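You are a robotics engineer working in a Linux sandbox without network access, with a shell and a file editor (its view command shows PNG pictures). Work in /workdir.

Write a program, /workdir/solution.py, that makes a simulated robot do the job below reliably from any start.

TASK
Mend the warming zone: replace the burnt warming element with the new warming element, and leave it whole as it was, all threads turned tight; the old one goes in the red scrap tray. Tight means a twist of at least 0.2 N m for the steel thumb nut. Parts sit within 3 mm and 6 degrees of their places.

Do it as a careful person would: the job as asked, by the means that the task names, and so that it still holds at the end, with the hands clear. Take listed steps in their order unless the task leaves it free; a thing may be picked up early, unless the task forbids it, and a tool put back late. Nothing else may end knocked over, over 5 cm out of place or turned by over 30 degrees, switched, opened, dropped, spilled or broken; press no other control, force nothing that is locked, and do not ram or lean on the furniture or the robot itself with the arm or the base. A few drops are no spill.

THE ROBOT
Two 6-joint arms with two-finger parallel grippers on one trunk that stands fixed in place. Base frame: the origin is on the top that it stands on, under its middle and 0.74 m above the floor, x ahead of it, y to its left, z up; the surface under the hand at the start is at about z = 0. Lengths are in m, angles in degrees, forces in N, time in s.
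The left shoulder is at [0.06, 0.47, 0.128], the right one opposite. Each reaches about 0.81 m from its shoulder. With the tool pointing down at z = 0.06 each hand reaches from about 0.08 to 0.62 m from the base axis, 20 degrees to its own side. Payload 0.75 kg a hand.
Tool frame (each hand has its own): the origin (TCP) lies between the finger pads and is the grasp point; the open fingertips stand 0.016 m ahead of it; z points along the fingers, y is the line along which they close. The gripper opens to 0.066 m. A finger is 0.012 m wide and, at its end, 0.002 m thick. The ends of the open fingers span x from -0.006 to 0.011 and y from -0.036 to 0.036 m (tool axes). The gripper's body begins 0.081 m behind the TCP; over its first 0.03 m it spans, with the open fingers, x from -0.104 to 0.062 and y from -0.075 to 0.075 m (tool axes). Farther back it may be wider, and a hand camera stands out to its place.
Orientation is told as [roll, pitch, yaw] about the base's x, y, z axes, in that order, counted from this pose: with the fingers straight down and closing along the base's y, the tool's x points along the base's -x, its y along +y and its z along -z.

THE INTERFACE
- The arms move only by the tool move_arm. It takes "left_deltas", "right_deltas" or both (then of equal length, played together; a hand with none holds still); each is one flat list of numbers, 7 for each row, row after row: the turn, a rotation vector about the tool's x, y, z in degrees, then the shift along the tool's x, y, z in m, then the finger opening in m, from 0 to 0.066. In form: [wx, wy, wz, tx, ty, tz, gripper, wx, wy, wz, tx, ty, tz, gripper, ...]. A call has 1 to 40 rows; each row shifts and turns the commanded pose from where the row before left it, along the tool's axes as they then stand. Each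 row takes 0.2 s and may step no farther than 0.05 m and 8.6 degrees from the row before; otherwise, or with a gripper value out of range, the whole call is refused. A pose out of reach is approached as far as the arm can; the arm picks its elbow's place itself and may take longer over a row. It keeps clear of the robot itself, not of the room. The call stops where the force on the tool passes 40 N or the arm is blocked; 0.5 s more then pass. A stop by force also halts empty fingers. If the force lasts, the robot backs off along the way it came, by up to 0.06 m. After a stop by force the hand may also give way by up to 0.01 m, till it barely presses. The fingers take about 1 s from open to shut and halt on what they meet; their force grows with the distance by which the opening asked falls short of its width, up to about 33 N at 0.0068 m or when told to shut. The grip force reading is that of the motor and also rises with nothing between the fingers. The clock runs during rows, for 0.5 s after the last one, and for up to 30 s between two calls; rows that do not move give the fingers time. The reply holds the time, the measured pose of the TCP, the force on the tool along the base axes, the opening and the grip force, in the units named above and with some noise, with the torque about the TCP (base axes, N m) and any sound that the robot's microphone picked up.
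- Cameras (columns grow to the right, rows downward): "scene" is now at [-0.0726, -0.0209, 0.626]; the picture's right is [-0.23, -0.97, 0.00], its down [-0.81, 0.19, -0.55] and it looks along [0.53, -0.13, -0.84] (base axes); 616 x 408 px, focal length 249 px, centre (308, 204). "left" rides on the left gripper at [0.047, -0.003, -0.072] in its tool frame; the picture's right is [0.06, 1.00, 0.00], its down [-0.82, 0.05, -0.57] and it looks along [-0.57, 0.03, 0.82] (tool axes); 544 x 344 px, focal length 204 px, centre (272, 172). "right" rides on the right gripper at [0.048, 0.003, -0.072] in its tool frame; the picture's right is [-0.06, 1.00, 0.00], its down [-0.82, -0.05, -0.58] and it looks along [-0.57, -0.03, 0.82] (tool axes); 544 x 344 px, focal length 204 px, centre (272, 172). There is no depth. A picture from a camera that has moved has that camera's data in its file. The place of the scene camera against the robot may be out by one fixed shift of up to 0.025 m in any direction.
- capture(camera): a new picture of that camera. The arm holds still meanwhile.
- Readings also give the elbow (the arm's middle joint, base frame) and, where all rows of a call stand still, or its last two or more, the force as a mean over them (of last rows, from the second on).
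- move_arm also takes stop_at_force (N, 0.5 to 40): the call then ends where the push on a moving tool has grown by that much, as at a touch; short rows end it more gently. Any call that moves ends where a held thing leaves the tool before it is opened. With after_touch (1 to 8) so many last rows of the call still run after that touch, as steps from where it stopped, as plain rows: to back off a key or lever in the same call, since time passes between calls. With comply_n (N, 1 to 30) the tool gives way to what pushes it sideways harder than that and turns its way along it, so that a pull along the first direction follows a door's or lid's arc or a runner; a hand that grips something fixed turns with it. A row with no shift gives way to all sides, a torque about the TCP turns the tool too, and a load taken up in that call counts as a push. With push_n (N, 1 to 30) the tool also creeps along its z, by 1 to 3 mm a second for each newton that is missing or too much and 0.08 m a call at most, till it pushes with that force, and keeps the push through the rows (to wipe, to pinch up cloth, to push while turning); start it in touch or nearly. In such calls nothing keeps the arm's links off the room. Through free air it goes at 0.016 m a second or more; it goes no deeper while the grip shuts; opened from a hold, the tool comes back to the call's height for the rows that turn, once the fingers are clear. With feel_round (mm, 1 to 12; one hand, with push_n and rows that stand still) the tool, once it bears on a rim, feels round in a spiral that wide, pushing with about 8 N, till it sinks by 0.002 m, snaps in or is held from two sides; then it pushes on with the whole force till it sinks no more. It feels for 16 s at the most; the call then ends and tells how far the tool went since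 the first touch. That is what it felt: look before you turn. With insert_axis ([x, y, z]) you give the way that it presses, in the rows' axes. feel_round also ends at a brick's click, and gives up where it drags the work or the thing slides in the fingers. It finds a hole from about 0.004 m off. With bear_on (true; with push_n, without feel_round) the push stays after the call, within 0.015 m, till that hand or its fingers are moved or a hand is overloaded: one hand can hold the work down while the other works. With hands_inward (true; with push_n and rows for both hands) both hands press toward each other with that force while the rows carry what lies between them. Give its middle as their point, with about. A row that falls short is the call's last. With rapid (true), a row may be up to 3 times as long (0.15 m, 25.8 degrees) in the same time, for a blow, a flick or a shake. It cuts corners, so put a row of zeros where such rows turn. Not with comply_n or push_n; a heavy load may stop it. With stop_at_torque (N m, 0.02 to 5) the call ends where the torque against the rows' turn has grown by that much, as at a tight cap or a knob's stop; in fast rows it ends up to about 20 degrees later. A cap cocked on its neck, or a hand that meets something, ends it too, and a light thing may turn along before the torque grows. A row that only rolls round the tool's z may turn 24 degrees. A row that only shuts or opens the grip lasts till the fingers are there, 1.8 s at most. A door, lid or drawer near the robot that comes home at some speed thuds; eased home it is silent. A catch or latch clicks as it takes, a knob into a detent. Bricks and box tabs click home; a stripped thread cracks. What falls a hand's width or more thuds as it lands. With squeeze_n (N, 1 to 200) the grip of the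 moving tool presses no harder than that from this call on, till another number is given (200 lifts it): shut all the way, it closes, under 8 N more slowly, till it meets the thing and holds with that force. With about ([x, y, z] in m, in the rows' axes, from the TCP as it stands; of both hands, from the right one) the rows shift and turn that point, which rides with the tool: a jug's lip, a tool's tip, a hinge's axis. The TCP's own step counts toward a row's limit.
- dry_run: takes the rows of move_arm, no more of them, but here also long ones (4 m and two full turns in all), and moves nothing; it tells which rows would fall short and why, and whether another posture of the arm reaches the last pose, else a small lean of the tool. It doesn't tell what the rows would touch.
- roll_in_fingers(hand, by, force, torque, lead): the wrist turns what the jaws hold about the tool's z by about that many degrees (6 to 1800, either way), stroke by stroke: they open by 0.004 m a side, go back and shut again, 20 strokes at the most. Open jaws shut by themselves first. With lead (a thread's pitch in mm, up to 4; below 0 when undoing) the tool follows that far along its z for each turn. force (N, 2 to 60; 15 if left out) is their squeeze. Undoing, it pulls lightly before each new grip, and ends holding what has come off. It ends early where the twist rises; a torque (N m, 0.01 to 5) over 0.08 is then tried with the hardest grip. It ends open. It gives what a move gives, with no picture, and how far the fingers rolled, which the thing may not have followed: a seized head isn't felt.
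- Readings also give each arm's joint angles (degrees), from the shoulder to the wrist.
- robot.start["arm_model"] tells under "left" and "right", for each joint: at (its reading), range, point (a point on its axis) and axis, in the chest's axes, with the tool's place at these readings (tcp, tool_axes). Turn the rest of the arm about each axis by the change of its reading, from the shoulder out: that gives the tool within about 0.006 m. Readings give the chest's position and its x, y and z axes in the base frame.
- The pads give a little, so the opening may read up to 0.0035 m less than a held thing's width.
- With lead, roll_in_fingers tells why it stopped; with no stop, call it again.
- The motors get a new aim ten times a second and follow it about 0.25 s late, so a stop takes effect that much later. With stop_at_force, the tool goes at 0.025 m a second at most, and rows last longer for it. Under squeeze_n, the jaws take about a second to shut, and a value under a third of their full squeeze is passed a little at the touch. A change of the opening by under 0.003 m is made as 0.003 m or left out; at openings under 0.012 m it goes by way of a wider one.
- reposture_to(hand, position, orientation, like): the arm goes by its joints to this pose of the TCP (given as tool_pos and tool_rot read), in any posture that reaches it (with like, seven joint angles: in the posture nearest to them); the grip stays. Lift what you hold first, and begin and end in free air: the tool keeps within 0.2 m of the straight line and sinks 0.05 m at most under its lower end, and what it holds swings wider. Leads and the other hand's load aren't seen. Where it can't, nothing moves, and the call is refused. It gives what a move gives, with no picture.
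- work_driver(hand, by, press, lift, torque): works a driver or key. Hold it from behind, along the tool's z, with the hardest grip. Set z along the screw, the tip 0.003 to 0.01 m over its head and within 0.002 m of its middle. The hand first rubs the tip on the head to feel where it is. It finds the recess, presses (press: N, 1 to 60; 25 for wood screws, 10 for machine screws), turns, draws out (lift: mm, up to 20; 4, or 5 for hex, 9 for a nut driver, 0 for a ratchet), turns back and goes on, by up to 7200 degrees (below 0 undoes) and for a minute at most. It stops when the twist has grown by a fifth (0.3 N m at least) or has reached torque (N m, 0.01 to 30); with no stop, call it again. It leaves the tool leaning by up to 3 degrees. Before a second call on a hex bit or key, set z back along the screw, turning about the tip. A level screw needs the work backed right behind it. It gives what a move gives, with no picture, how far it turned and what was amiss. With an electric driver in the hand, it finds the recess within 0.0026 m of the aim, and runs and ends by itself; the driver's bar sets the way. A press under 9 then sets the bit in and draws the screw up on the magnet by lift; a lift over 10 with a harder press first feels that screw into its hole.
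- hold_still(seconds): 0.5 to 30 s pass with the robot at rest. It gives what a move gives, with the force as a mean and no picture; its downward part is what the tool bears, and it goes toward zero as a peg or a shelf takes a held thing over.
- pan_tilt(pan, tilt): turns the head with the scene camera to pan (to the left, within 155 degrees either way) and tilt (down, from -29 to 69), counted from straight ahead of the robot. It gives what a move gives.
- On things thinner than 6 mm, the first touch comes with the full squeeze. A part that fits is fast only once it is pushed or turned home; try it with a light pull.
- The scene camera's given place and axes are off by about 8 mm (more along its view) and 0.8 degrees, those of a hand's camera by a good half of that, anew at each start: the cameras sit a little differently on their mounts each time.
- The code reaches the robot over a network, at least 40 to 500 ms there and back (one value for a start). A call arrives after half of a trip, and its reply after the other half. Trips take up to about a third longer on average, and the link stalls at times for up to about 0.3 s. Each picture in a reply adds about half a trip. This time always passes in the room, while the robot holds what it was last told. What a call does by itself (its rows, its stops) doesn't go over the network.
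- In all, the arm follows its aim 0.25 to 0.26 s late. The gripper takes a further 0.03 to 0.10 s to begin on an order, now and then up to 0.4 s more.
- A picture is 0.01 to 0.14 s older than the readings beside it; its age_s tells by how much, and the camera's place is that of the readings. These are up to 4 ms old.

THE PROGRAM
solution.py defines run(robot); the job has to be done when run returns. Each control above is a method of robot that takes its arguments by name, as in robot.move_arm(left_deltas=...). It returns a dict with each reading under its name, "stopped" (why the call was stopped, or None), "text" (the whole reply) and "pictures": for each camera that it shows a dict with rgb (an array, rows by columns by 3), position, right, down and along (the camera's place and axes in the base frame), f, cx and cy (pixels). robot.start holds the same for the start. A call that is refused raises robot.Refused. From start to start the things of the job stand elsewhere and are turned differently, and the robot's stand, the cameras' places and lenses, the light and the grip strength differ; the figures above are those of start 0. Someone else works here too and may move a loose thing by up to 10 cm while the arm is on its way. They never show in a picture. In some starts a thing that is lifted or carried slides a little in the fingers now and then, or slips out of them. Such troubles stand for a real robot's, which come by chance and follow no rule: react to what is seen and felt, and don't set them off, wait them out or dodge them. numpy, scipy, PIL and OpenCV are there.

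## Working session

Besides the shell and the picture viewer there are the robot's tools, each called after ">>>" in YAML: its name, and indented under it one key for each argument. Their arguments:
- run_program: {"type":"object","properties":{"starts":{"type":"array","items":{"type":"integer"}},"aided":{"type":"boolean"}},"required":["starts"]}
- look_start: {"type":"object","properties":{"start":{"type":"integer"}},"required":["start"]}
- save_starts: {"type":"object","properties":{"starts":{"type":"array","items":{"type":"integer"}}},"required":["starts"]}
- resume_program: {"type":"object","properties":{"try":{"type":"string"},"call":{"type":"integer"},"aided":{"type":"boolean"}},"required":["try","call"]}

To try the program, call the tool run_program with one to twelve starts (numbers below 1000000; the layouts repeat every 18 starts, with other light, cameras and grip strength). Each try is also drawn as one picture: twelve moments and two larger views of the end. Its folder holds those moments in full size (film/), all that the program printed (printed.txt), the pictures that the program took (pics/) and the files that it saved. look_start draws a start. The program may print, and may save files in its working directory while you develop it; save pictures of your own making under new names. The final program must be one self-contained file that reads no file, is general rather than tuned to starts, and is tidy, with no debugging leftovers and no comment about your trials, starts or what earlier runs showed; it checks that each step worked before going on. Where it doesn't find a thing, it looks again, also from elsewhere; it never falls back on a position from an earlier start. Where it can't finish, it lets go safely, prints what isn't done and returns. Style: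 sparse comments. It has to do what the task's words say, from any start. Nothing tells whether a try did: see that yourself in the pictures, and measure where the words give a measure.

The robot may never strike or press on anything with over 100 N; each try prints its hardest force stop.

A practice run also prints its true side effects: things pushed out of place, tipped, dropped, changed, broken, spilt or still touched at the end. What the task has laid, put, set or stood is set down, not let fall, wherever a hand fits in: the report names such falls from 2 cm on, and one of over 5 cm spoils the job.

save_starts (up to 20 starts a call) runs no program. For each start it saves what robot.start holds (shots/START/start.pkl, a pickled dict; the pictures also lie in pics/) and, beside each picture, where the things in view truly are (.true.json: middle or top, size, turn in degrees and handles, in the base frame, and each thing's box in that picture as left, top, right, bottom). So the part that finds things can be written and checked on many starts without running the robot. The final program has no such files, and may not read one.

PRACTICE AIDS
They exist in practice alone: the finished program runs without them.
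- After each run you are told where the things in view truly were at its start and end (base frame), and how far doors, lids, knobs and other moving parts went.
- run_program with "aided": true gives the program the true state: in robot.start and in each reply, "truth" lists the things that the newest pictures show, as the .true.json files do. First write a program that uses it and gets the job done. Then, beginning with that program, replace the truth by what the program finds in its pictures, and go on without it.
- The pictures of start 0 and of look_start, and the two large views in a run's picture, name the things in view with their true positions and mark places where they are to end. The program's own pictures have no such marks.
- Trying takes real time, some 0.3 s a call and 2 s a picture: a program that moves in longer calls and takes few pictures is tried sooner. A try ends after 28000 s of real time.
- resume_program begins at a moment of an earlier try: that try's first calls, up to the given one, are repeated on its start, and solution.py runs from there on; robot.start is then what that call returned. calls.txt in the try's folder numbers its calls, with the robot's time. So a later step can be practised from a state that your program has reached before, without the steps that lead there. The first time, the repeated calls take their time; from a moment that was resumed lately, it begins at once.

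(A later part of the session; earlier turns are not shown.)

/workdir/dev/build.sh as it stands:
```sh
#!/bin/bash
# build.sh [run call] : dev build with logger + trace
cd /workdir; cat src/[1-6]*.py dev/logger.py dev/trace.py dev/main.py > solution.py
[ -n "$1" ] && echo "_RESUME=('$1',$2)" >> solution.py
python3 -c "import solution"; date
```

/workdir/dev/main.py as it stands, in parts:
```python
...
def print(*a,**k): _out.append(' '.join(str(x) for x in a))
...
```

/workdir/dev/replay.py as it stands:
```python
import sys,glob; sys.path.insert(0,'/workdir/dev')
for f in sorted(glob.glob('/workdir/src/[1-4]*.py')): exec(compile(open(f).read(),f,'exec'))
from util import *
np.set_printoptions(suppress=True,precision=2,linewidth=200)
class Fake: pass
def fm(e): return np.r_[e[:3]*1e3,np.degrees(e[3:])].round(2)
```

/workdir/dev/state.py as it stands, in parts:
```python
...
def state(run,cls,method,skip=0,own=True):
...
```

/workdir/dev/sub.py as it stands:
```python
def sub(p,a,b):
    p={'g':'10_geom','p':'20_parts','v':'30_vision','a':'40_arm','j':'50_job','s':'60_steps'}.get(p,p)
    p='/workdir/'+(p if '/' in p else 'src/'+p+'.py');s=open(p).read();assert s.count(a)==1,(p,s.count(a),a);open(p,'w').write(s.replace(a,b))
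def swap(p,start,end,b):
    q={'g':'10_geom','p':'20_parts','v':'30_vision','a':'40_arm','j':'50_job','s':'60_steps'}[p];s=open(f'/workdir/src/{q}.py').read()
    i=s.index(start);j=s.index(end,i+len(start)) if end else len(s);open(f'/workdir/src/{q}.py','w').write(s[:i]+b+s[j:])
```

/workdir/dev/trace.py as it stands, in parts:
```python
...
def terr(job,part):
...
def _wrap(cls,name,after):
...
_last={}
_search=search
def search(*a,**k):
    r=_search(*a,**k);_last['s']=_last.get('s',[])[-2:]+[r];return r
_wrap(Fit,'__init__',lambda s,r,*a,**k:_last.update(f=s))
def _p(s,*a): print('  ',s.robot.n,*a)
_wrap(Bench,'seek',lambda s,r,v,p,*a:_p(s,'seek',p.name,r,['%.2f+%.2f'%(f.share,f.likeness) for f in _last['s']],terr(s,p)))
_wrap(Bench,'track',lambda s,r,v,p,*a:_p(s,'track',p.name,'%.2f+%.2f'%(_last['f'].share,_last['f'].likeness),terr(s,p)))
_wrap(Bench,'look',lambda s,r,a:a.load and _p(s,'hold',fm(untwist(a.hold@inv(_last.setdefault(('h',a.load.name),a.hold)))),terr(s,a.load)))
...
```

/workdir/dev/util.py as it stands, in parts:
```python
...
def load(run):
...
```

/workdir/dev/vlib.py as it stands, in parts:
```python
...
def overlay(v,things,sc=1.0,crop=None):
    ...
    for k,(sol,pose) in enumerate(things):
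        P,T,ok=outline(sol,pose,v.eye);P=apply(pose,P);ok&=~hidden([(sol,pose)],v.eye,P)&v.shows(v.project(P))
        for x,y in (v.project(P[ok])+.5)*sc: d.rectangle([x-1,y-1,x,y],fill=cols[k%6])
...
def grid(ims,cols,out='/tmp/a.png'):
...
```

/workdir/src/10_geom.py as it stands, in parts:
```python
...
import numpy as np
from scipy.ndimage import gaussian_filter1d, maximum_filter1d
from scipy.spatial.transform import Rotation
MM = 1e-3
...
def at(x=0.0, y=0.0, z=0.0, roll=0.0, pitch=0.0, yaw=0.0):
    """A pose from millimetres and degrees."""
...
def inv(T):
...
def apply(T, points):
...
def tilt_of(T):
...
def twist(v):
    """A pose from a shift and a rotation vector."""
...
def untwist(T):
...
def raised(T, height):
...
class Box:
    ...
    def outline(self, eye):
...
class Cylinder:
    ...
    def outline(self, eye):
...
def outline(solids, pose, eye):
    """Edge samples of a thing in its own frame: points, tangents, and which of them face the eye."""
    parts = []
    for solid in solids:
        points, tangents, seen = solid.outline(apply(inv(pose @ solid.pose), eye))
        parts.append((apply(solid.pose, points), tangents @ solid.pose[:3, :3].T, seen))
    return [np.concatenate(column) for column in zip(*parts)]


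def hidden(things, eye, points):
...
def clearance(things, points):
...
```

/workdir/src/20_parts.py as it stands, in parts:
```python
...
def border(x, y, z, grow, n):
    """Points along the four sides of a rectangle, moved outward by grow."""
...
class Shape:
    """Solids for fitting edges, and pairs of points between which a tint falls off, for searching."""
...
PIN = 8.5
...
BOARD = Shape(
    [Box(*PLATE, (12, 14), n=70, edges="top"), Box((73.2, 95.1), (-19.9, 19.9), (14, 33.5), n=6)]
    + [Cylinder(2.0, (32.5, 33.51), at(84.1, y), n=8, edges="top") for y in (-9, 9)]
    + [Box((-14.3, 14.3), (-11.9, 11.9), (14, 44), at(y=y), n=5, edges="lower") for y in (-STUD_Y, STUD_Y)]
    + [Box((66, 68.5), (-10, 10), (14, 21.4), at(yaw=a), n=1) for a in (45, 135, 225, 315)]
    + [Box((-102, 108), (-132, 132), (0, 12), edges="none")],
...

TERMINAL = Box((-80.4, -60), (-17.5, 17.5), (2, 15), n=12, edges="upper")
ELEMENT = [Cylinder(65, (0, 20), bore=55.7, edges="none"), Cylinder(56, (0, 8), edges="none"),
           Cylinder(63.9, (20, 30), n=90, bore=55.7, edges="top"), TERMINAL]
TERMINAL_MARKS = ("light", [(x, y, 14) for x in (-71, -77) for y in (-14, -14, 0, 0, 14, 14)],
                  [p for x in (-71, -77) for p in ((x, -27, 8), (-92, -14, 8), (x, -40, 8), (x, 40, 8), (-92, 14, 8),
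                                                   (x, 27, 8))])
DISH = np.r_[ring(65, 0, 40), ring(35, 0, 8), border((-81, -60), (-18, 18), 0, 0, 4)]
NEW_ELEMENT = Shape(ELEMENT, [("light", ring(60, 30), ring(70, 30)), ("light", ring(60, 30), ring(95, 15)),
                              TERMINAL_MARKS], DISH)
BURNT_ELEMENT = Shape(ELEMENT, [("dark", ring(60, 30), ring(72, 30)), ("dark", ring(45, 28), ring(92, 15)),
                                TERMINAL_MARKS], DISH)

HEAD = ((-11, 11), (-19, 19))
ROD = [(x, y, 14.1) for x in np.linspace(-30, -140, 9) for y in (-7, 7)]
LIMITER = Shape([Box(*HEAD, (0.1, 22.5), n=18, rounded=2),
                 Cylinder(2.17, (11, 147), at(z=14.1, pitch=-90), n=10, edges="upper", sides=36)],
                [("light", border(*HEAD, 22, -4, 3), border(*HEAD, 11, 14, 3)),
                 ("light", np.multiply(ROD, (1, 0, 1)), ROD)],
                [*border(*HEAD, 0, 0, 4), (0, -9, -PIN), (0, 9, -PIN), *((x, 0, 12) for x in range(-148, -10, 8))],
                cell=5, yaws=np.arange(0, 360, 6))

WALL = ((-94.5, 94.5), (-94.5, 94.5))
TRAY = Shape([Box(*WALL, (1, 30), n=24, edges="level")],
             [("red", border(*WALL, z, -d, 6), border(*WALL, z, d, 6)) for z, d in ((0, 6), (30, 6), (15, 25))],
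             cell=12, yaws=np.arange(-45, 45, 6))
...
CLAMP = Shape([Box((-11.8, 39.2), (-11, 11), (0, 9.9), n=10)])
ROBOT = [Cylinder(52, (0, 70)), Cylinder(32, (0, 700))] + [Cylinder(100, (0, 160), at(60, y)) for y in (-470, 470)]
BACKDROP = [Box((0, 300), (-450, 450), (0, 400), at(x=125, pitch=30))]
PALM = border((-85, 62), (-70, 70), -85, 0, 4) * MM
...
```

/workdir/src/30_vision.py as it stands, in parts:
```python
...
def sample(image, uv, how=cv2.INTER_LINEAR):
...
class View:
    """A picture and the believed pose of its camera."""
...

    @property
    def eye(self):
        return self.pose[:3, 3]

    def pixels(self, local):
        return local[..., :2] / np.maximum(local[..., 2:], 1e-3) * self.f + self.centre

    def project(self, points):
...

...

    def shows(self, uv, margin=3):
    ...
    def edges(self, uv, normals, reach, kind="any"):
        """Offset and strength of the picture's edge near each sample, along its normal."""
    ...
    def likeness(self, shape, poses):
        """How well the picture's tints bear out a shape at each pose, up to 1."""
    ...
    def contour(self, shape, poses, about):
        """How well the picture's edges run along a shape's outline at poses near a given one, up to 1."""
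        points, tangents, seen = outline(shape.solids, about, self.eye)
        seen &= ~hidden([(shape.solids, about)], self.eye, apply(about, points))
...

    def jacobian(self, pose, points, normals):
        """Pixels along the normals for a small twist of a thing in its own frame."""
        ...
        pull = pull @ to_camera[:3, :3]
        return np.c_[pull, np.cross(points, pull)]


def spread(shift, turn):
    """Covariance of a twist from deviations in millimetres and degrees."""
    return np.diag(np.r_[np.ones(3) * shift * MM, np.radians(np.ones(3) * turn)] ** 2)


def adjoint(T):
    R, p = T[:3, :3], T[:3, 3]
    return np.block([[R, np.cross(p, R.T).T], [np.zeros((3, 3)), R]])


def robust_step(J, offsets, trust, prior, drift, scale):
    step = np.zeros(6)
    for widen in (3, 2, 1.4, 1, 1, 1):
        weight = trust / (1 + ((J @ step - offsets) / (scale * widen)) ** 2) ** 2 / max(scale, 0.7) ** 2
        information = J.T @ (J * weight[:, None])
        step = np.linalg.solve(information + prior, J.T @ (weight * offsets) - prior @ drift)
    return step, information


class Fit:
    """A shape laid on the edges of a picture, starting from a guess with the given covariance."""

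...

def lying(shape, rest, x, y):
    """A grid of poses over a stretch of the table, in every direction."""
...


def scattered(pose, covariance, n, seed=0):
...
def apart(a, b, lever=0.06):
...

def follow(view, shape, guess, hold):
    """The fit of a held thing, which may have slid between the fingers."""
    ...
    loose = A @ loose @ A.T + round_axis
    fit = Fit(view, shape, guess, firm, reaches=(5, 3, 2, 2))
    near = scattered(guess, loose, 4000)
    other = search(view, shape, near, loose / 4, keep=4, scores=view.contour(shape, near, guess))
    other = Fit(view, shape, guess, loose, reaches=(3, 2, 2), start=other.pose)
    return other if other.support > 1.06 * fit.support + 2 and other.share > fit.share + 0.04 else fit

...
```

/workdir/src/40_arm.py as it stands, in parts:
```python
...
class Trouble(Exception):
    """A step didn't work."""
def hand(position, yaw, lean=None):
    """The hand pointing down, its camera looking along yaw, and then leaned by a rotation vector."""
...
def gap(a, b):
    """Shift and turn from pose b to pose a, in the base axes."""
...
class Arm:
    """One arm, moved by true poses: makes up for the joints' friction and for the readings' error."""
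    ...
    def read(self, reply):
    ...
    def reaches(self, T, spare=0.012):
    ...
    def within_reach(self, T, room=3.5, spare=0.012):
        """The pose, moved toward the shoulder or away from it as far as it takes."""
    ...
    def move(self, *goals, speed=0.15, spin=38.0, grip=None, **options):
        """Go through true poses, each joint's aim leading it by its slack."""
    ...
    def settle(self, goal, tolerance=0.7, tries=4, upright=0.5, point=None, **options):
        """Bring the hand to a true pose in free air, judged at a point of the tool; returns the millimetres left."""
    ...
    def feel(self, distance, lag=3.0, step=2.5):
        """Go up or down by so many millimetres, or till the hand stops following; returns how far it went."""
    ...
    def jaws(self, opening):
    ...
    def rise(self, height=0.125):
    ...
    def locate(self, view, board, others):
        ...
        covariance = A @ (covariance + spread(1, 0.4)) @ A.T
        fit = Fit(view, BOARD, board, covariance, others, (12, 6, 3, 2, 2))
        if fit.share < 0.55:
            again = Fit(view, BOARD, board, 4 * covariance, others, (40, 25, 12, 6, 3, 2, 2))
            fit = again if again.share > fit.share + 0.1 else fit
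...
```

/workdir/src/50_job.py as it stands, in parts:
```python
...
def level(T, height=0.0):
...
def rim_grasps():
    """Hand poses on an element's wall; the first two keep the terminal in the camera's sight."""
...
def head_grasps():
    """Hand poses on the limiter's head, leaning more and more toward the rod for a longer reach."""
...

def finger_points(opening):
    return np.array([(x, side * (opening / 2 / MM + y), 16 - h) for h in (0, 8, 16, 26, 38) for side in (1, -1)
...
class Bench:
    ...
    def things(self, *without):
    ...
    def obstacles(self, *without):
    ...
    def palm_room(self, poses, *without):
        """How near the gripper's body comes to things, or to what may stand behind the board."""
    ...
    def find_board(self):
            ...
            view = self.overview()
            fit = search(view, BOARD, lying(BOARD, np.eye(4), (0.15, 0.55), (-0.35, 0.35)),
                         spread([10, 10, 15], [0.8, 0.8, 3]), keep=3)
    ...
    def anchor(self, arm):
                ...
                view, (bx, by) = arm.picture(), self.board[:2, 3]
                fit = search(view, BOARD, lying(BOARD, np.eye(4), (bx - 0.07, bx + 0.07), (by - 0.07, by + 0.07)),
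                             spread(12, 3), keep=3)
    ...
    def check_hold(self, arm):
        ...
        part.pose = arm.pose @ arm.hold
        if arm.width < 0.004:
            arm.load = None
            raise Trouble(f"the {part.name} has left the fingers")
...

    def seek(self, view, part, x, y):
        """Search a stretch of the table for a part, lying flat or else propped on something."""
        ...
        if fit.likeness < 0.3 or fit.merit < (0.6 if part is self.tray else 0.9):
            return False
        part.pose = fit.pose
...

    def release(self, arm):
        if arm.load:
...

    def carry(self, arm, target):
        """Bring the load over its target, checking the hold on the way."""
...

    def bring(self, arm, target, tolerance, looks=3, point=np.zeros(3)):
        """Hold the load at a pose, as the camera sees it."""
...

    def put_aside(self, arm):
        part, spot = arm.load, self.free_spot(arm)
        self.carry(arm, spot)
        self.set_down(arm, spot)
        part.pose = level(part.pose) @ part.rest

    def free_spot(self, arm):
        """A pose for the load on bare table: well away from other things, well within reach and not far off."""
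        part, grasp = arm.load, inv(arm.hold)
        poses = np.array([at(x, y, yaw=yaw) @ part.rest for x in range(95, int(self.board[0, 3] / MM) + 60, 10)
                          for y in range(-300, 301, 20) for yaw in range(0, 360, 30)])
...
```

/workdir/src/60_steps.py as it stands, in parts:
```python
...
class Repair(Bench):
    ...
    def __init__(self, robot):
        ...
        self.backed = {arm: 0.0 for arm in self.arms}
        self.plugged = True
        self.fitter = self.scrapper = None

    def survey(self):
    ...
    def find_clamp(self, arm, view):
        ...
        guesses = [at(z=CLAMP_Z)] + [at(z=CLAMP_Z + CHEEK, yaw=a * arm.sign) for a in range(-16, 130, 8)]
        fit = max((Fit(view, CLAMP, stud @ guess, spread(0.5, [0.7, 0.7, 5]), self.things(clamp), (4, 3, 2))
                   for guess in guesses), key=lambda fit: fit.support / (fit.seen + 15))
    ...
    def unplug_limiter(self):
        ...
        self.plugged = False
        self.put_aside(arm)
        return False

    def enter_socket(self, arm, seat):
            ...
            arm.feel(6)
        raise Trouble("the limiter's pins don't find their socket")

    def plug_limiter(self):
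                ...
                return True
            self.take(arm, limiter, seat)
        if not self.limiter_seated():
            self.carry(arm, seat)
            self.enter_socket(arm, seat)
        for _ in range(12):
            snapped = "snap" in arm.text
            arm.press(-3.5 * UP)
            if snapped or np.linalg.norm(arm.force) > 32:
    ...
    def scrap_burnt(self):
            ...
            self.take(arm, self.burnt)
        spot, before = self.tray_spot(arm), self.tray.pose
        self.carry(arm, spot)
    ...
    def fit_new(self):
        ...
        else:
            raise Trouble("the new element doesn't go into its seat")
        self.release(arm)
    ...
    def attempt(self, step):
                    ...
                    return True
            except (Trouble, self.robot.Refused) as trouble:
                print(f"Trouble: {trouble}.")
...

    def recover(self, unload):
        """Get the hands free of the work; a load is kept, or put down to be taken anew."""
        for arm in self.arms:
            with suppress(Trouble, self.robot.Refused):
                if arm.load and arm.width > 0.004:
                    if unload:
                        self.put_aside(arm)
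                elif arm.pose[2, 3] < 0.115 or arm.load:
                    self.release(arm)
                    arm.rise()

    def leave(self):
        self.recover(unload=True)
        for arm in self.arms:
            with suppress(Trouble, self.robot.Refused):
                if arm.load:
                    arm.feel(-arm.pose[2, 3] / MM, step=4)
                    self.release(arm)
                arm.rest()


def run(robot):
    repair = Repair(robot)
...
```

```bash
cd /workdir && python3 dev/calls.py 017_start8 3 1 254 258 265 320 324 732 && cp /tmp/a.png /tmp/b.png && python3 dev/calls.py 017_start7 3 1 191 198 202 205 210 215; grep -n "new element" runs/017_start8/trace.txt | head -5; python3 dev/dump.py 017_start7 190 198; python3 dev/dump.py 017_start8 749 757
```

```text
14:   164 seek new element True ['0.82+0.87', '0.73+0.74', '0.82+0.76'] err [-0.2  1.3  1.5] yaw 9 tilt 0/0
36:   209 seek new element True ['0.92+0.87', '0.82+0.77', '0.82+0.76'] err [-0.4  1.1  1.9] yaw 8 tilt 0/0
51:   248 seek new element True ['0.93+0.28', '0.82+0.76', '0.83+0.77'] err [-0.5  1.   2.1] yaw 9 tilt 0/0
56:   254 seek new element True ['0.85+0.63', '0.88+0.77', '0.80+0.73'] err [-10.8   3.9   1.5] yaw 94 tilt 0/0
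57:   254 offset new element [269.3 -12.6   0.3  54.6]
190 r 2 [418.4 -37.   69.7] [0.5, 0.4, -0.6] F [-2.5, -2.6, -3.5] Mz -0.02 w 0.0368  
191 capture {'camera': 'right'}
192 r 4 [418.1 -38.2  89.6] [0.1, 0.5, -0.3] F [-1.4, -2.5, -2.6] Mz -0.04 w 0.038  
193 r 2 [418.2 -37.9  92.6] [0.3, 0.3, -0.3] F [-6.4, -6.3, -2.9] Mz -0.01 w 0.0 stopped in row 1 (right hand): the held thing left the tool; the comma 
194 r 2 [418.5 -37.8  90.8] [0.4, 0.3, -0.3] F [5.6, 7.6, 1.7] Mz -0.04 w 0.0  
195 r 2 [418.4 -38.1  91.6] [0.3, 0.3, -0.3] F [-3.7, -5.1, -2.8] Mz -0.01 w 0.0119  
196 r 4 [417.5 -36.9 117.5] [0.6, 0.0, 0.0] F [-8.7, -10.4, -3.0] Mz 0.0 w 0.0119  
197 r 8 [386.8 -72.1 200.9] [2.3, -0.1, 50.8] F [6.3, 8.2, 1.9] Mz -0.02 w 0.0658  
198 capture {'camera': 'right'}
749 l 2 [234.7 213.4  33.3] [0.4, 1.5, -169.1] F [-3.0, 4.0, -0.8] Mz 0.0 w 0.0072  
750 capture {'camera': 'left'}
751 l 3 [235.8 212.6  52.1] [0.7, 1.8, -169.0] F [0.1, 0.6, -0.2] Mz 0.01 w 0.0 stopped in row 3 (left hand): the held thing left the tool; the comman 
752 l 2 [235.8 212.6  52.1] [0.7, 1.8, -169.0] F [0.8, -0.5, -0.6] Mz 0.0 w 0.0  
753 l 2 [235.8 212.5  52.1] [0.7, 1.8, -169.0] F [0.6, -0.4, -1.0] Mz -0.03 w 0.0119  
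754 l 4 [235.  212.4  76.1] [1.0, 1.8, -168.9] F [-0.3, 0.1, -3.2] Mz -0.07 w 0.0119  
755 l 4 [234.7 213.6 125.9] [1.2, 1.9, -168.5] F [-1.5, -0.6, -3.4] Mz -0.03 w 0.0119  
756 l 17 [213.5 285.2 203. ] [2.3, -2.5, -55.1] F [-0.6, -0.6, -3.3] Mz -0.04 w 0.0655  
757 capture {'camera': 'left'}
```

View /tmp/b.png

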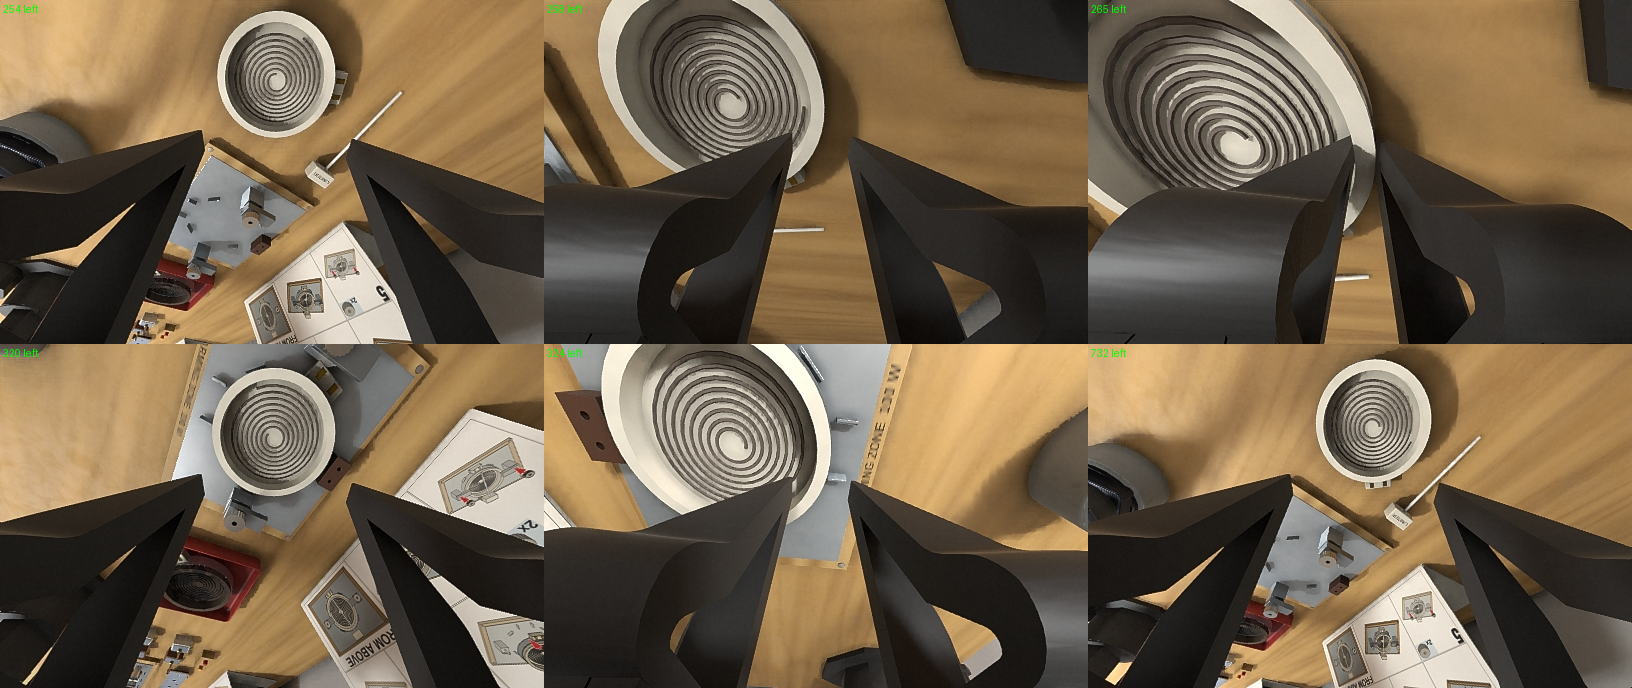

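View /tmp/a.png

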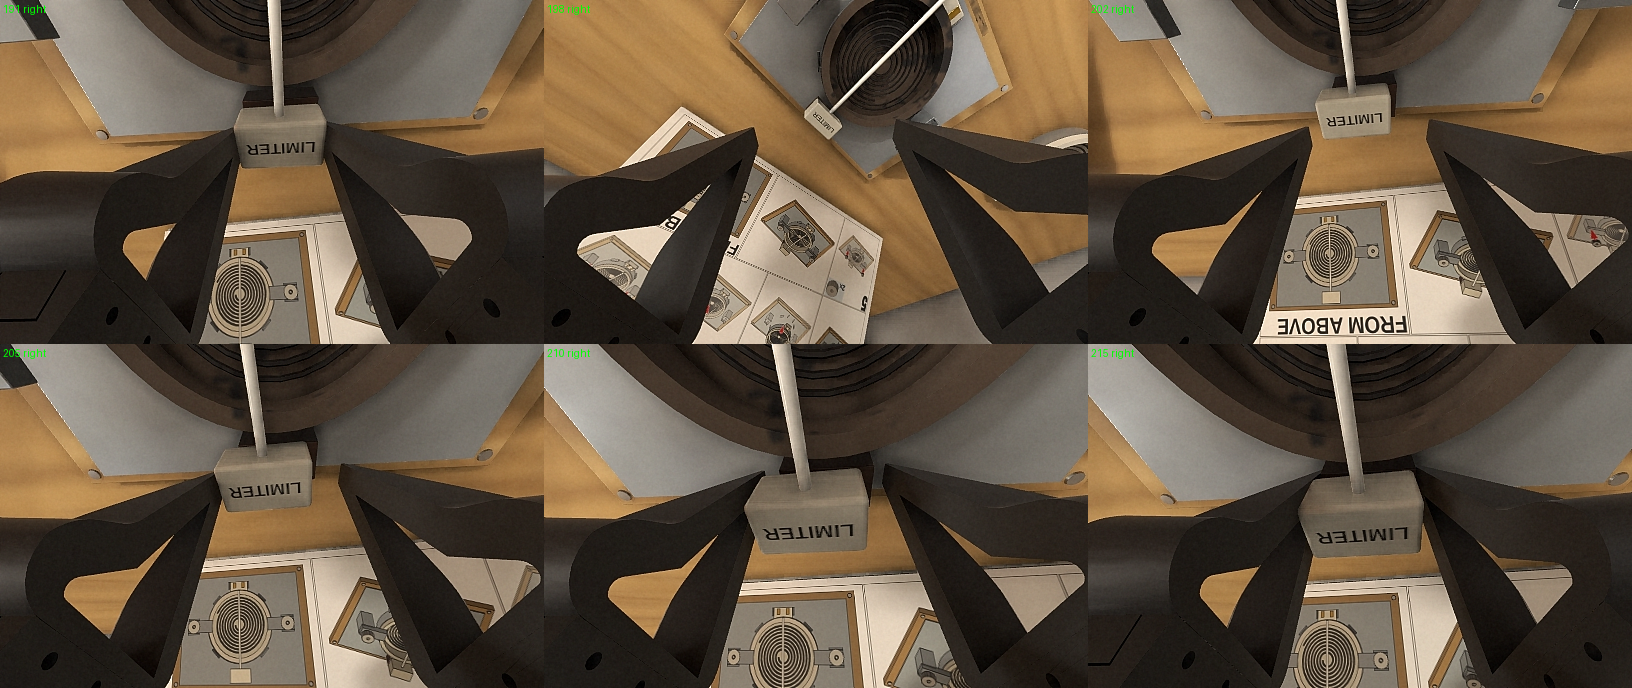

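```bash
cd /workdir
mkdir -p snap/017; cp src/* snap/017/
python3 - <<'EOF'
import pickle
log=[e for e in pickle.load(open('/workdir/runs/017_start7/log.pkl','rb')) if e[0]!='note']
for t in log[198][2]['truth']:
    if 'limiter' in t['name'] or 'burnt' in t['name']: print(t)
print(log[193][2]['text'][:700])
EOF
python3 dev/dump.py 017_start10 59 66
```

```text
{'name': 'heat limiter', 'centre': [0.345, -0.043, 0.045], 'size': [0.038, 0.158, 0.031], 'yaw': -87.0, 'tilt': 4, 'foot_top_z': [0.024, 0.066]}
{'name': 'burnt warming element', 'centre': [0.325, -0.035, 0.029], 'size': [0.13, 0.146, 0.03], 'yaw': -90.0, 'tilt': 0, 'foot_top_z': [0.014, 0.044]}
t: 300.8
left_tool_pos: [0.3319, 0.3425, 0.2362]
left_tool_rot: [-1.7, -1.5, -30.4]
left_force: [-0.2, -0.8, -0.4]
left_moment: [-0.01, -0.02, 0.02]
left_gripper_width: 0.0658
left_grasp_force: 0.1
left_joint angles: [23.8, -12.0, 0.0, 101.6, 1.9, 89.2, -6.6]
left_elbow: [0.0561, 0.4718, 0.434]
right_tool_pos: [0.4182, -0.0379, 0.0926]
right_tool_rot: [0.3, 0.3, -0.3]
right_force: [-6.4, -6.3, -2.9]
right_moment: [0.1, -0.09, -0.01]
right_gripper_width: 0.0
right_grasp_force: 25.1
right_joint angles: [50.2, 47.4, 0.0, 41.6, 0.5, 91.0, 50.4]
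right_elbow: [0.2269, -0.2692, 0.2869]
right joints allow a turn about the tool's z of: [120.0, -220.0]
chest position: [0.0, -0.0001, 0.1282]
chest axes
59 l 2 [282.2 110.4  75.2] [-2.4, -0.1, 143.9] F [1.6, -4.1, 0.0] Mz 0.0 w 0.0243  
60 l 2 [282.2 110.4  75.2] [-2.4, -0.1, 143.9] F [-1.0, 1.3, -8.6] Mz -0.04 w 0.0243  
61 l 14 [284.4 111.1  76.2] [-1.7, -2.2, 97.9] F [0.6, 2.1, 6.2] Mz -0.04 w 0.0241  
62 l 2 [284.4 111.1  76.2] [-1.7, -2.2, 98.4] F [0.1, -0.5, -0.4] Mz 0.03 w 0.0362  
63 l 10 [282.4 109.7  75.6] [-0.2, 2.5, -125.0] F [2.4, -3.7, 0.8] Mz 0.03 w 0.0362  
64 l 2 [283.2 109.   77.9] [0.4, 2.3, -125.9] F [3.3, -6.4, -0.5] Mz 0.01 w 0.0362  
65 l 2 [282.7 108.1  77.3] [0.6, 1.9, -124.9] F [2.4, -6.4, 0.5] Mz -0.05 w 0.0362  
66 l 2 [283.2 107.8  77.4] [0.8, 1.8, -124.8] F [2.9, -6.4, -0.2] Mz -0.06 w 0.0243  
```

```bash
cd /workdir && cat > /tmp/t.py <<'EOF'
exec(open('/workdir/dev/vlib.py').read())
import glob
def mk(d):
    v=View(dict(rgb=d['rgb'],f=1,cx=0,cy=0,right=[1,0,0],down=[0,1,0],along=[0,0,1],position=[0,0,0]));v.__dict__.update({k:x for k,x in d.items() if k!='rgb'});return v
ims=[]
for run,name,k in (('016_start2','new element',3),('016_start1','new element',2),('016_start3','new element',2),('016_start6','new element',1),('016_start1','burnt element',2),('016_start4','burnt element',2)):
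    f=[f for f in pickle.load(open(f'/tmp/follows_{run}.pkl','rb')) if f['name']==name][k];v=mk(f['view'])
    xs,ys=np.arange(-85,-60,.1),np.arange(-22,22,.1)
    P=np.stack([*np.meshgrid(xs,ys,indexing='ij'),np.full((len(xs),len(ys)),15.)],-1)*MM
    im=Image.fromarray(np.clip(sample(v.rgb,v.project(apply(f['result'],P)),cv2.INTER_CUBIC),0,255).astype('u1'));d=ImageDraw.Draw(im)
    for x in range(-85,-60,5):
        for y in range(-20,22,5): d.point([(y+22)*10,(x+85)*10],fill=(255,0,0));d.point([(y+22)*10+1,(x+85)*10],fill=(255,0,0))
        d.text((0,(x+85)*10),str(x),fill=(0,255,0))
    for y in range(-20,22,5): d.text(((y+22)*10,0),str(y),fill=(0,255,0))
    d.text((300,230),str((apply(inv(f['result']),v.eye)*1e3).round()),fill=(0,255,0))
    ims.append(im)
grid(ims,3)
EOF
python3 /tmp/t.py
```

```text
(no output)
```

View /tmp/a.png

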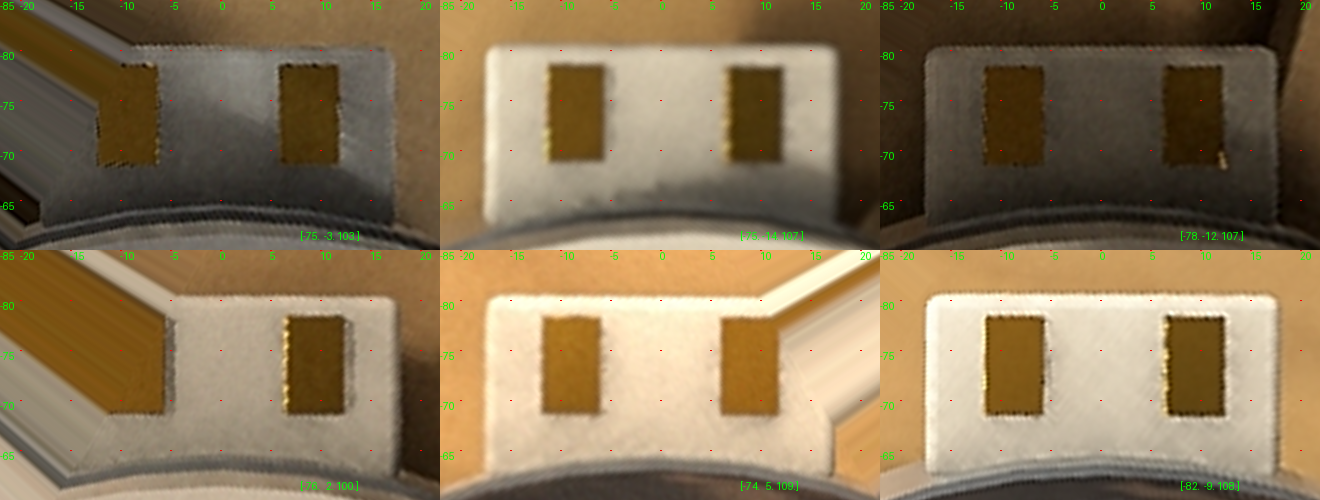

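```bash
cd /workdir && cat > /tmp/e.py <<'EOF'
exec(open('/workdir/dev/sub.py').read())
sub('g','from scipy.ndimage','from scipy.linalg import block_diag\nfrom scipy.ndimage')
sub('g','''    """Edge samples of a thing in its own frame: points, tangents, and which of them face the eye."""
    parts = []
    for solid in solids:
        points, tangents, seen = solid.outline(apply(inv(pose @ solid.pose), eye))
        parts.append((apply(solid.pose, points), tangents @ solid.pose[:3, :3].T, seen))
''','''    """Edge samples of a thing in its own frame: points, tangents, whether they face the eye, and their solid."""
    parts = []
    for i, solid in enumerate(solids):
        points, tangents, seen = solid.outline(apply(inv(pose @ solid.pose), eye))
        parts.append((apply(solid.pose, points), tangents @ solid.pose[:3, :3].T, seen, np.full(len(seen), i)))
''')
swap('p','TERMINAL = Box','DISH =','''ELEMENT = [Cylinder(65, (0, 20), bore=55.7, edges="none"), Cylinder(56, (0, 8), edges="none"),
           Cylinder(63.9, (20, 30), n=90, bore=55.7, edges="top"),
           Box((-80.4, -60), (-17.5, 17.5), (2, 15), n=12, edges="upper"),
           *(Box((-78.5, -68.7), (y - 3, y + 3), (14, 15.1), n=3, edges="top") for y in (-9, 9))]
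TERMINAL_MARKS = [("light", [(x, y, 14) for x in (-71, -77) for y in (-15, -15, 0, 0, 15, 15)],
                   [p for x in (-71, -77)
                    for p in ((x, -27, 8), (-92, -14, 8), (x, -40, 8), (x, 40, 8), (-92, 14, 8), (x, 27, 8))]),
                  ("grey", [(x, y, 15) for x in (-72, -74.5, -77) for y in (-15, -2, 2, 15)],
                   [(x, y, 15) for x in (-72, -74.5, -77) for y in (-9, -9, 9, 9)])]
''')
sub('p','''                              TERMINAL_MARKS], DISH)
BURNT''','''                              *TERMINAL_MARKS], DISH)
BURNT''')
sub('p','''                                TERMINAL_MARKS], DISH)''','''                                *TERMINAL_MARKS], DISH)''')
swap('p','LIMITER = Shape(','WALL =','''LIMITER = Shape([Box(*HEAD, (0.1, 22.5), n=18, rounded=2),
                 Cylinder(2.17, (11, 147), at(z=14.1, pitch=-90), n=10, edges="upper", sides=36),
                 *(Cylinder(2, (-PIN, 0), at(y=y), edges="sides", sides=5) for y in (-9, 9))],
                [("light", border(*HEAD, 22, -4, 3), border(*HEAD, 11, 14, 3)),
                 ("light", np.multiply(ROD, (1, 0, 1)), ROD)],
                [*border(*HEAD, 0, 0, 4), *border(*HEAD, 22, 0, 4), (0, -9, -PIN), (0, 9, -PIN),
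                 *((x, 0, 12) for x in range(-148, -10, 8))],
                cell=5, yaws=np.arange(0, 360, 6))

''')
sub('p','BACKDROP = [Box((0, 300), (-450, 450), (0, 400), at(x=125, pitch=30))]','BACKDROP = [Box((0, 300), (-450, 450), (0, 400), at(x=125, pitch=30)), Box((-900, 900), (-900, 900), (-90, 15))]')
sub('v','points, tangents, seen = outline(shape.solids, about, self.eye)','points, tangents, seen, _ = outline(shape.solids, about, self.eye)')
sub('v','''        return np.c_[pull, np.cross(points, pull)]
''','''        return np.c_[pull, np.cross(points, pull)]

    def match(self, shape, pose, others, reach, shift):
        """For each sample of a shape's outline in sight: Jacobian, normal, solid, and the edge found beside it."""
        points, tangents, facing, solid = outline(shape.solids, pose, self.eye)
        world, R = apply(pose, points), pose[:3, :3]
        seen = facing & self.shows(self.project(world))
        seen[seen] = ~hidden([(shape.solids, pose), *others], self.eye, world[seen])
        if shape is BOARD:
            rim = np.flatnonzero(seen & (solid == 0))
            groups = [("plate", rim, shape.solids[0].faces[rim].sum(1) * [1, 1, 0] @ R.T),
                      ("any", seen & (solid > 0) & (reach <= 6), None)]
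        else:
            groups = [("red" if shape is TRAY else "any", seen, None)]
        rows = []
        for kind, chosen, outward in groups:
            uv, normals = self.normals(world[chosen], tangents[chosen] @ R.T, outward)
            rows.append((self.jacobian(pose, points[chosen], normals), normals, solid[chosen],
                         *self.edges(uv + shift, normals, reach, kind)))
        return [np.concatenate(column) for column in zip(*rows)]
''')
sub('v','    step = np.zeros(6)\n','    step = np.zeros(len(prior))\n')
swap('v','class Fit:','def lying(','''def likeness(views, shape, poses):
    return np.mean([view.likeness(shape, poses) for view in views], axis=0)


def resemblance(views, shape, poses, about):
    return 0.6 * likeness(views, shape, poses) + np.mean([view.contour(shape, poses, about) for view in views], axis=0)


class Fit:
    """A shape laid on the edges of pictures, from a guess with the given covariance.

    All pictures but the last may be shifted by a pixel or so to agree with it.
    """

    def __init__(self, views, shape, guess, covariance, others=(), reaches=(5, 3, 2, 2), start=None):
        shifts, slots = np.zeros(2 * len(views)), np.eye(len(views))[:, :-1]
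        prior = block_diag(np.linalg.inv(covariance), np.eye(len(shifts) - 2) * 4)
        self.pose = guess if start is None else start
        for reach in reaches:
            rows = []
            for view, shift, slot in zip(views, shifts.reshape(-1, 2), slots):
                J, normals, *found = view.match(shape, self.pose, others, reach, shift)
                rows.append((np.c_[J, np.kron(slot, normals)], *found))
            J, solid, offsets, strength = (np.concatenate(column) for column in zip(*rows))
            trust = np.clip((strength - 2) / 6, 0, 1)
            drift = np.r_[untwist(inv(guess) @ self.pose), shifts[:-2]]
            step, self.information = robust_step(J, offsets, trust, prior, drift, reach / 3)
            self.pose = self.pose @ twist(step[:6])
            shifts[:-2] += step[6:]
        agreement = trust * np.exp(-((J @ step - offsets) / 0.9) ** 2)
        self.seen = len(offsets)
        self.support = agreement.sum()
        self.share = self.support / max(self.seen, 20)
        self.weakest = ((np.bincount(solid, agreement, 1) + 3) / (np.bincount(solid, None, 1) + 3)).min()
        self.likeness = float(likeness(views, shape, [self.pose])[0])
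        self.merit = 1.4 * self.share + 0.6 * self.likeness


''')
swap('v','def search(','def follow(','''def polish(views, shape, guess, covariance, others):
    """The best fit near a guess."""
    pose = guess
    for k, scale in enumerate((0.7, 0.5, 0.35, 0.25, 0.15)):
        near = scattered(pose, covariance * scale ** 2, 300, k)
        pose = near[resemblance(views, shape, near, pose).argmax()]
    return best(Fit(views, shape, guess, covariance, others, reaches, pose) for reaches in ((8, 5, 3, 2, 2), (3, 2, 2)))


def best(fits):
    return max(fits, key=lambda fit: fit.merit)


def search(views, shape, poses, covariance, others=(), keep=5, scores=None):
    """The best fit of a shape, starting from those of the poses that look most like it."""
    starts = []
    for pose in poses[np.argsort(-(likeness(views, shape, poses) if scores is None else scores))[:600]]:
        pose = twist(untwist(pose.astype(float)))
        if len(starts) < keep and all(apart(pose, other) > 1.8 * shape.cell for other in starts):
            starts.append(pose)
    return best(polish(views, shape, guess, covariance, others) for guess in starts)


def rolled(angle):
    return at(z=12, roll=angle) @ at(z=-12)


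def best_turn(views, shape, fit, others):
    """The fit tried again with the element spun about its axis, or the limiter rolled about its rod."""
    if shape is LIMITER:
        fits = [polish(views, shape, fit.pose @ rolled(a), spread(2.5, [12, 1.5, 1.5]), others)
                for a in range(0, 360, 30)]
        return max([fit, *fits], key=lambda fit: fit.merit + 0.04 * (tilt_of(fit.pose) < 25))
    poses = fit.pose @ np.array([at(yaw=a) for a in np.arange(0, 360, 1.5)])
    return best([fit, search(views, shape, poses, spread(1.5, [1.5, 1.5, 3]), others, keep=3)])


''')
sub('v','''    fit = Fit(view, shape, guess, firm, reaches=(5, 3, 2, 2))''','''    fit = Fit([view], shape, guess, firm)''')
sub('v','other = search(view, shape, near','other = search([view], shape, near')
sub('v','other = Fit(view, shape, guess, loose','other = Fit([view], shape, guess, loose')
sub('a','fit = Fit(view, BOARD, board, cov','fit = Fit([view], BOARD, board, cov')
sub('a','again = Fit(view,','again = Fit([view],')
sub('s','(Fit(view, CLAMP','(Fit([view], CLAMP')
sub('j','fit = search(view, BOARD, lying(BOARD, np.eye(4), (0.15','fit = search([view], BOARD, lying(BOARD, np.eye(4), (0.15')
sub('j','fit = search(view, BOARD, lying(BOARD, np.eye(4), (bx','fit = search([view], BOARD, lying(BOARD, np.eye(4), (bx')
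sub('j','''def finger_points(''','''def flat_grasps(pose):
    """Hand poses on the flats of the limiter's head, beside the rod; the first lean least, now and with it upright."""
    grasps = [at(y=11 * side, z=11, roll=-side * angle) @ hand([0, 0, 0.01], yaw) @ at(x=-1)
              for angle in range(0, 181, 10) for side in (1, -1) for yaw in (90, -90)]
    return sorted(grasps, key=lambda grasp: max(lean_of(grasp), lean_of(pose @ grasp)))


def lean_of(T):
    return 180 - tilt_of(T)


def finger_points(''')
swap('j','    def seek(self','    def release(','''    def seek(self, views, part, x, y):
        """Search a stretch of the table for a part, lying flat or else propped on something."""
        shape, others = part.shape, self.things(self.tray, self.burnt, self.new, part)
        flat = spread([6, 6, 1], [0.3, 0.3, 6]) if part is self.tray else spread([6, 6, 3], [1, 1, 6])
        fit = search(views, shape, lying(shape, part.rest, x, y), flat, others)
        if part.pose is not None:
            other = polish(views, shape, part.pose, flat / 4 if part is self.tray else spread(3, 2), others)
            fit = other if other.merit > fit.merit - 0.05 else fit
        if part is not self.tray:
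            if fit.share < 0.78:
                poses = np.concatenate([lying(shape, raised(part.rest, z), x, y) for z in (0.0, 0.015, 0.03)])
                other = search(views, shape, poses, spread([6, 6, 10], [8, 8, 6]), others)
                fit = other if other.merit > fit.merit + 0.05 else fit
            if len(views) > 1:
                fit = best_turn(views, shape, fit, others)
        if fit.likeness < 0.3 or fit.merit < (0.6 if part is self.tray else 0.8 if len(views) == 1 else 1.0):
            return False
        part.pose = fit.pose
        return True

    def seek_near(self, views, part, place, reach):
        return self.seek(views, part, *(place[:2, None] + [-reach, reach]))

    def seek_from_head(self, part):
        return self.seek([self.overview()], part, (0.04, 0.56), (-0.52, 0.52))

    def things_moved(self, load):
        """Follow the loose things with the head; True where one no longer lies where it did."""
        view, moved = self.overview(), False
        for part in (self.new, self.tray, self.limiter):
            before = part.pose
            if part is not load and before is not None and self.seek_near([view], part, before[:3, 3], 0.12):
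                now, then = view.likeness(part.shape, [part.pose, before])
                if np.linalg.norm(gap(part.pose, before)[:2]) > 0.01 and now > then + 0.1:
                    moved = True
                else:
                    part.pose = before
        return moved

    def hover(self, arm, point, aside, height):
        """Look down on a point from one side, and from as near to it as the arm gets."""
        arm.rise()
        yaw = np.degrees(np.arctan2(*(point - arm.chain.points[0])[1::-1])) + aside * arm.sign
        for ahead, turn in product((0, 0.03, 0.06, 0.1), (0, 25, -25)):
            goal = arm.within_reach(hand([point[0] + ahead, point[1], height], yaw + turn) @ at(x=30), spare=0.02)
            if clearance([(ROBOT, np.eye(4))], apply(goal, PALM)).min() > 0.015:
                break
        arm.move(goal, grip=Arm.OPEN)
        return self.look(arm)

    def find(self, arm, part):
        """Find a part in two of the hand's pictures: where it was last, where the head sees it, then all round."""
        self.use(arm)

        def places():
            if part.pose is not None:
                yield part.pose[:3, 3]
            arm.rest()
            if self.seek_from_head(part):
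                yield part.pose[:3, 3]
            for x, y in ((0.3, 0.3), (0.17, 0.22), (0.17, 0.05), (0.33, 0.1), (0.28, -0.05)):
                yield np.array([x, y * arm.sign, 0])

        for place in places():
            views = []
            for aside, height in ((-50, 0.2), (50, 0.17), (-50, 0.16)):
                views.append(self.hover(arm, place, aside, height))
                if len(views) > 1 and self.seek_near(views[-2:], part, place, 0.04):
                    return
                if self.seek_near(views[-1:], part, place, 0.15):
                    if np.linalg.norm((part.pose[:3, 3] - place)[:2]) > 0.045:
                        views = []
                    place = part.pose[:3, 3]
        raise Trouble(f"the {part.name} isn't to be found")

    def track(self, view, part, shift=2.5, turn=1.5):
        others = self.things(self.tray, self.burnt, self.new, part)
        fit = Fit([view], part.shape, part.pose, spread(shift, turn), others, (8, 5, 3, 2, 2))
        if fit.share < 0.7:
            other = polish([view], part.shape, part.pose, spread(1.5 * shift, 2 * turn), others)
            fit = other if other.merit > fit.merit + 0.1 else fit
        if fit.merit < 0.85 or fit.weakest < 0.25:
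            raise Trouble(f"the {part.name} isn't where it was")
        part.pose = fit.pose

    def widths(self, part, grasp):
        """What the fingers read when shut on a part, and the opening with which they go round it."""
        if part is not self.limiter:
            return 0.0086, 0.026
        return (0.0367, 0.056) if abs(grasp[1, 1]) > 0.7 else (0.0207, 0.04)

    def grasp_room(self, arm, part, pose, grasp):
        T = pose @ grasp
        if lean_of(T) > 43 or not arm.reaches(T) or not arm.reaches(raised(T, 0.04)):
            return -1.0
        fingers = apply(T, finger_points(self.widths(part, grasp)[1]))
        return min(*clearance(self.obstacles(part, self.tray), fingers), *fingers[:, 2], self.palm_room([T], part) + MM)

    def choose_grasp(self, arm, part, target):
        """The first grasp that has room here and at the target, else here alone; failing that, the roomiest."""
        grasps = head_grasps() * int(abs(part.pose[2, 1]) < 0.45) + flat_grasps(part.pose)
        grasps = grasps if part is self.limiter else rim_grasps()
        for there in ([] if target is None else [target]) + [part.pose]:
            for grasp in grasps:
                if self.grasp_room(arm, part, part.pose, grasp) > 2 * MM and self.grasp_room(arm, part, there, grasp) >= 0:
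                    return grasp
        grasp = max(grasps, key=partial(self.grasp_room, arm, part, part.pose))
        if self.grasp_room(arm, part, part.pose, grasp) < 0:
            raise Trouble(f"the {part.name} is out of the {arm.side} hand's reach")
        return grasp

    def take(self, arm, part, target=None):
        """Grip a part that has just been seen, following it on the way down."""
        grasp = self.choose_grasp(arm, part, target)
        width, opening = self.widths(part, grasp)
        above = part.pose @ grasp @ at(z=-55)
        arm.move(arm.within_reach(raised(above, 0.13 - above[2, 3])), grip=opening)
        for height in (55, 24):
            goal = part.pose @ grasp @ at(z=-height)
            if height < 30 or arm.reaches(goal, 0.003):
                arm.settle(goal, 1.2, 1 + (height < 30), speed=0.1)
                self.track(self.look(arm), part)
        arm.settle(part.pose @ grasp @ at(z=-22), 1.2, 2)
        arm.settle(part.pose @ grasp, 0.9, 2, upright=0.8, speed=0.03)
        self.track(self.look(arm), part, 1.5, 1.0)
        if arm.settle(part.pose @ grasp, 0.8, 3, upright=0.8) > 3:
            raise Trouble(f"the fingers don't get round the {part.name}")
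        arm.jaws(0.0)
        if abs(arm.width - width) > 0.004:
            arm.jaws(opening)
            raise Trouble(f"the fingers missed the {part.name}")
        arm.load, arm.hold = part, inv(arm.pose) @ part.pose
        self.look(arm)

''')
swap('j','    def carry(','    def bring(','''    def carry(self, arm, where):
        """Bring the load over the pose that where() names, checking the hold and the way; returns that pose."""
        for _ in range(6):
            target, hold = where(), arm.hold
            poses = self.route(arm, target)
            for leg in [poses[:1], *np.array_split(poses[1:], len(poses) // 14 + 1)]:
                arm.move(*(T @ inv(arm.hold) for T in leg), speed=0.11 if len(leg) > 1 else 0.05)
                if len(leg) == 1:
                    arm.settle(leg[0] @ inv(arm.hold), 2.5, 1, upright=1)
                self.look(arm)
                if self.things_moved(arm.load) or apart(hold, arm.hold, 0.12) > 0.008:
                    break
            else:
                return target
        raise Trouble(f"the {arm.load.name} keeps sliding")

''')
swap('j','    def put_aside(','    def free_spot(','''    def put_aside(self, arm):
        part = arm.load
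        self.set_down(arm, self.carry(arm, partial(self.free_spot, arm)))
        part.pose = level(part.pose) @ part.rest

''')
sub('j','''        poses = np.array([at(x, y, yaw=yaw) @ part.rest for''','''        rests = [part.rest @ rolled(angle * side) for angle in range(0, 181, 5) for side in (1, -1)]
        rest = min(rests, key=lambda rest: max(lean_of(rest @ grasp), 43))
        poses = np.array([at(x, y, yaw=yaw) @ rest for''')
sub('s','''            self.take(arm, limiter, seat)
        if not self.limiter_seated():
            self.carry(arm, seat)
''','''            self.take(arm, limiter, seat)
        if abs(arm.hold[1, 1]) < 0.7 or self.grasp_room(arm, limiter, seat, inv(arm.hold)) < 0:
            self.put_aside(arm)
            return False
        if not self.limiter_seated():
            self.carry(arm, lambda: seat)
''')
swap('s','        spot, before = self.tray_spot','        return False','''        self.set_down(arm, self.carry(arm, partial(self.tray_spot, arm)))
''')
sub('s','''        self.carry(arm, seat)
        for x, y''','''        self.carry(arm, lambda: seat)
        for x, y''')
sub('s','''            raise Trouble("the new element doesn't go''','''            self.put_aside(arm)
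            raise Trouble("the new element doesn't go''')
sub('s','''        raise Trouble("the limiter's pins''','''        self.put_aside(arm)
        raise Trouble("the limiter's pins''')
swap('s','    def recover(','def run(','''    def recover(self, unload):
        """Get the hands free of the work; a load is kept, or put down to be taken anew."""
        for arm in self.arms:
            if unload and arm.holding:
                with suppress(*self.troubles):
                    self.put_aside(arm)
            if unload and arm.holding:
                with suppress(*self.troubles):
                    arm.feel(-arm.pose[2, 3] / MM, step=4)
            if (unload or not arm.holding) and (arm.load or arm.pose[2, 3] < 0.115):
                with suppress(*self.troubles):
                    self.release(arm)
                    arm.rise()

    def leave(self):
        self.recover(unload=True)
        for arm in self.arms:
            with suppress(*self.troubles):
                arm.rest()


''')
sub('s','except (Trouble, self.robot.Refused) as trouble','except self.troubles as trouble')
sub('s','''        self.plugged = True
''','''        self.plugged = True
        self.troubles = Trouble, robot.Refused
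''')
sub('a','''    @property
    def lead(self):''','''    @property
    def holding(self):
        return self.load is not None and self.width > 0.004

    @property
    def lead(self):''')
sub('j','        if arm.width < 0.004:\n','        if not arm.holding:\n')
sub('dev/vlib.py','P,T,ok=outline','P,T,ok,_=outline')
sub('dev/trace.py',"""_wrap(Bench,'seek',lambda s,r,v,p,*a:_p(s,'seek',p.name,r,['%.2f+%.2f'%(f.share,f.likeness) for f in _last['s']],terr(s,p)))""",
"""def _fs(p): 
    f=[f for f in _fits if f.pose is p.pose];return '%.2f+%.2f w%.2f'%(f[-1].share,f[-1].likeness,f[-1].weakest) if f else '-'
_wrap(Bench,'seek',lambda s,r,v,p,x,y:abs(x[1]-x[0]-.24)>1e-6 and _p(s,'seek',len(v),p.name,_fs(p) if r else 'NO %.2f'%max(f.merit for f in _fits[-10:]),terr(s,p)))
_wrap(Bench,'things_moved',lambda s,r,l:r and _p(s,'MOVED',[(p.name,terr(s,p)) for p in (s.new,s.tray,s.limiter)]))
_wrap(Bench,'choose_grasp',lambda s,r,a,p,t:_p(s,'grasp',a.side,'lean %.0f/%.0f'%(lean_of(r),lean_of(p.pose@r)),s.widths(p,r)[0],'room %.3f'%s.grasp_room(a,p,p.pose,r)))""")
sub('dev/trace.py',"""'%.2f+%.2f'%(_last['f'].share,_last['f'].likeness),terr(s,p)))""","""_fs(p),terr(s,p)))""")
sub('dev/trace.py',"""_wrap(Fit,'__init__',lambda s,r,*a,**k:_last.update(f=s))""","""_fits=[]
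_wrap(Fit,'__init__',lambda s,r,*a,**k:(_last.update(f=s),_fits.append(s),_fits.__delitem__(slice(0,-200))))""")
EOF
python3 /tmp/e.py; dev/build.sh; grep -n "Fit(view\|search(view," src/*
```

```text
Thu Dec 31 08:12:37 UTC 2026
src/30_vision.py:244:    return best(Fit(views, shape, guess, covariance, others, reaches, pose) for reaches in ((8, 5, 3, 2, 2), (3, 2, 2)))
```

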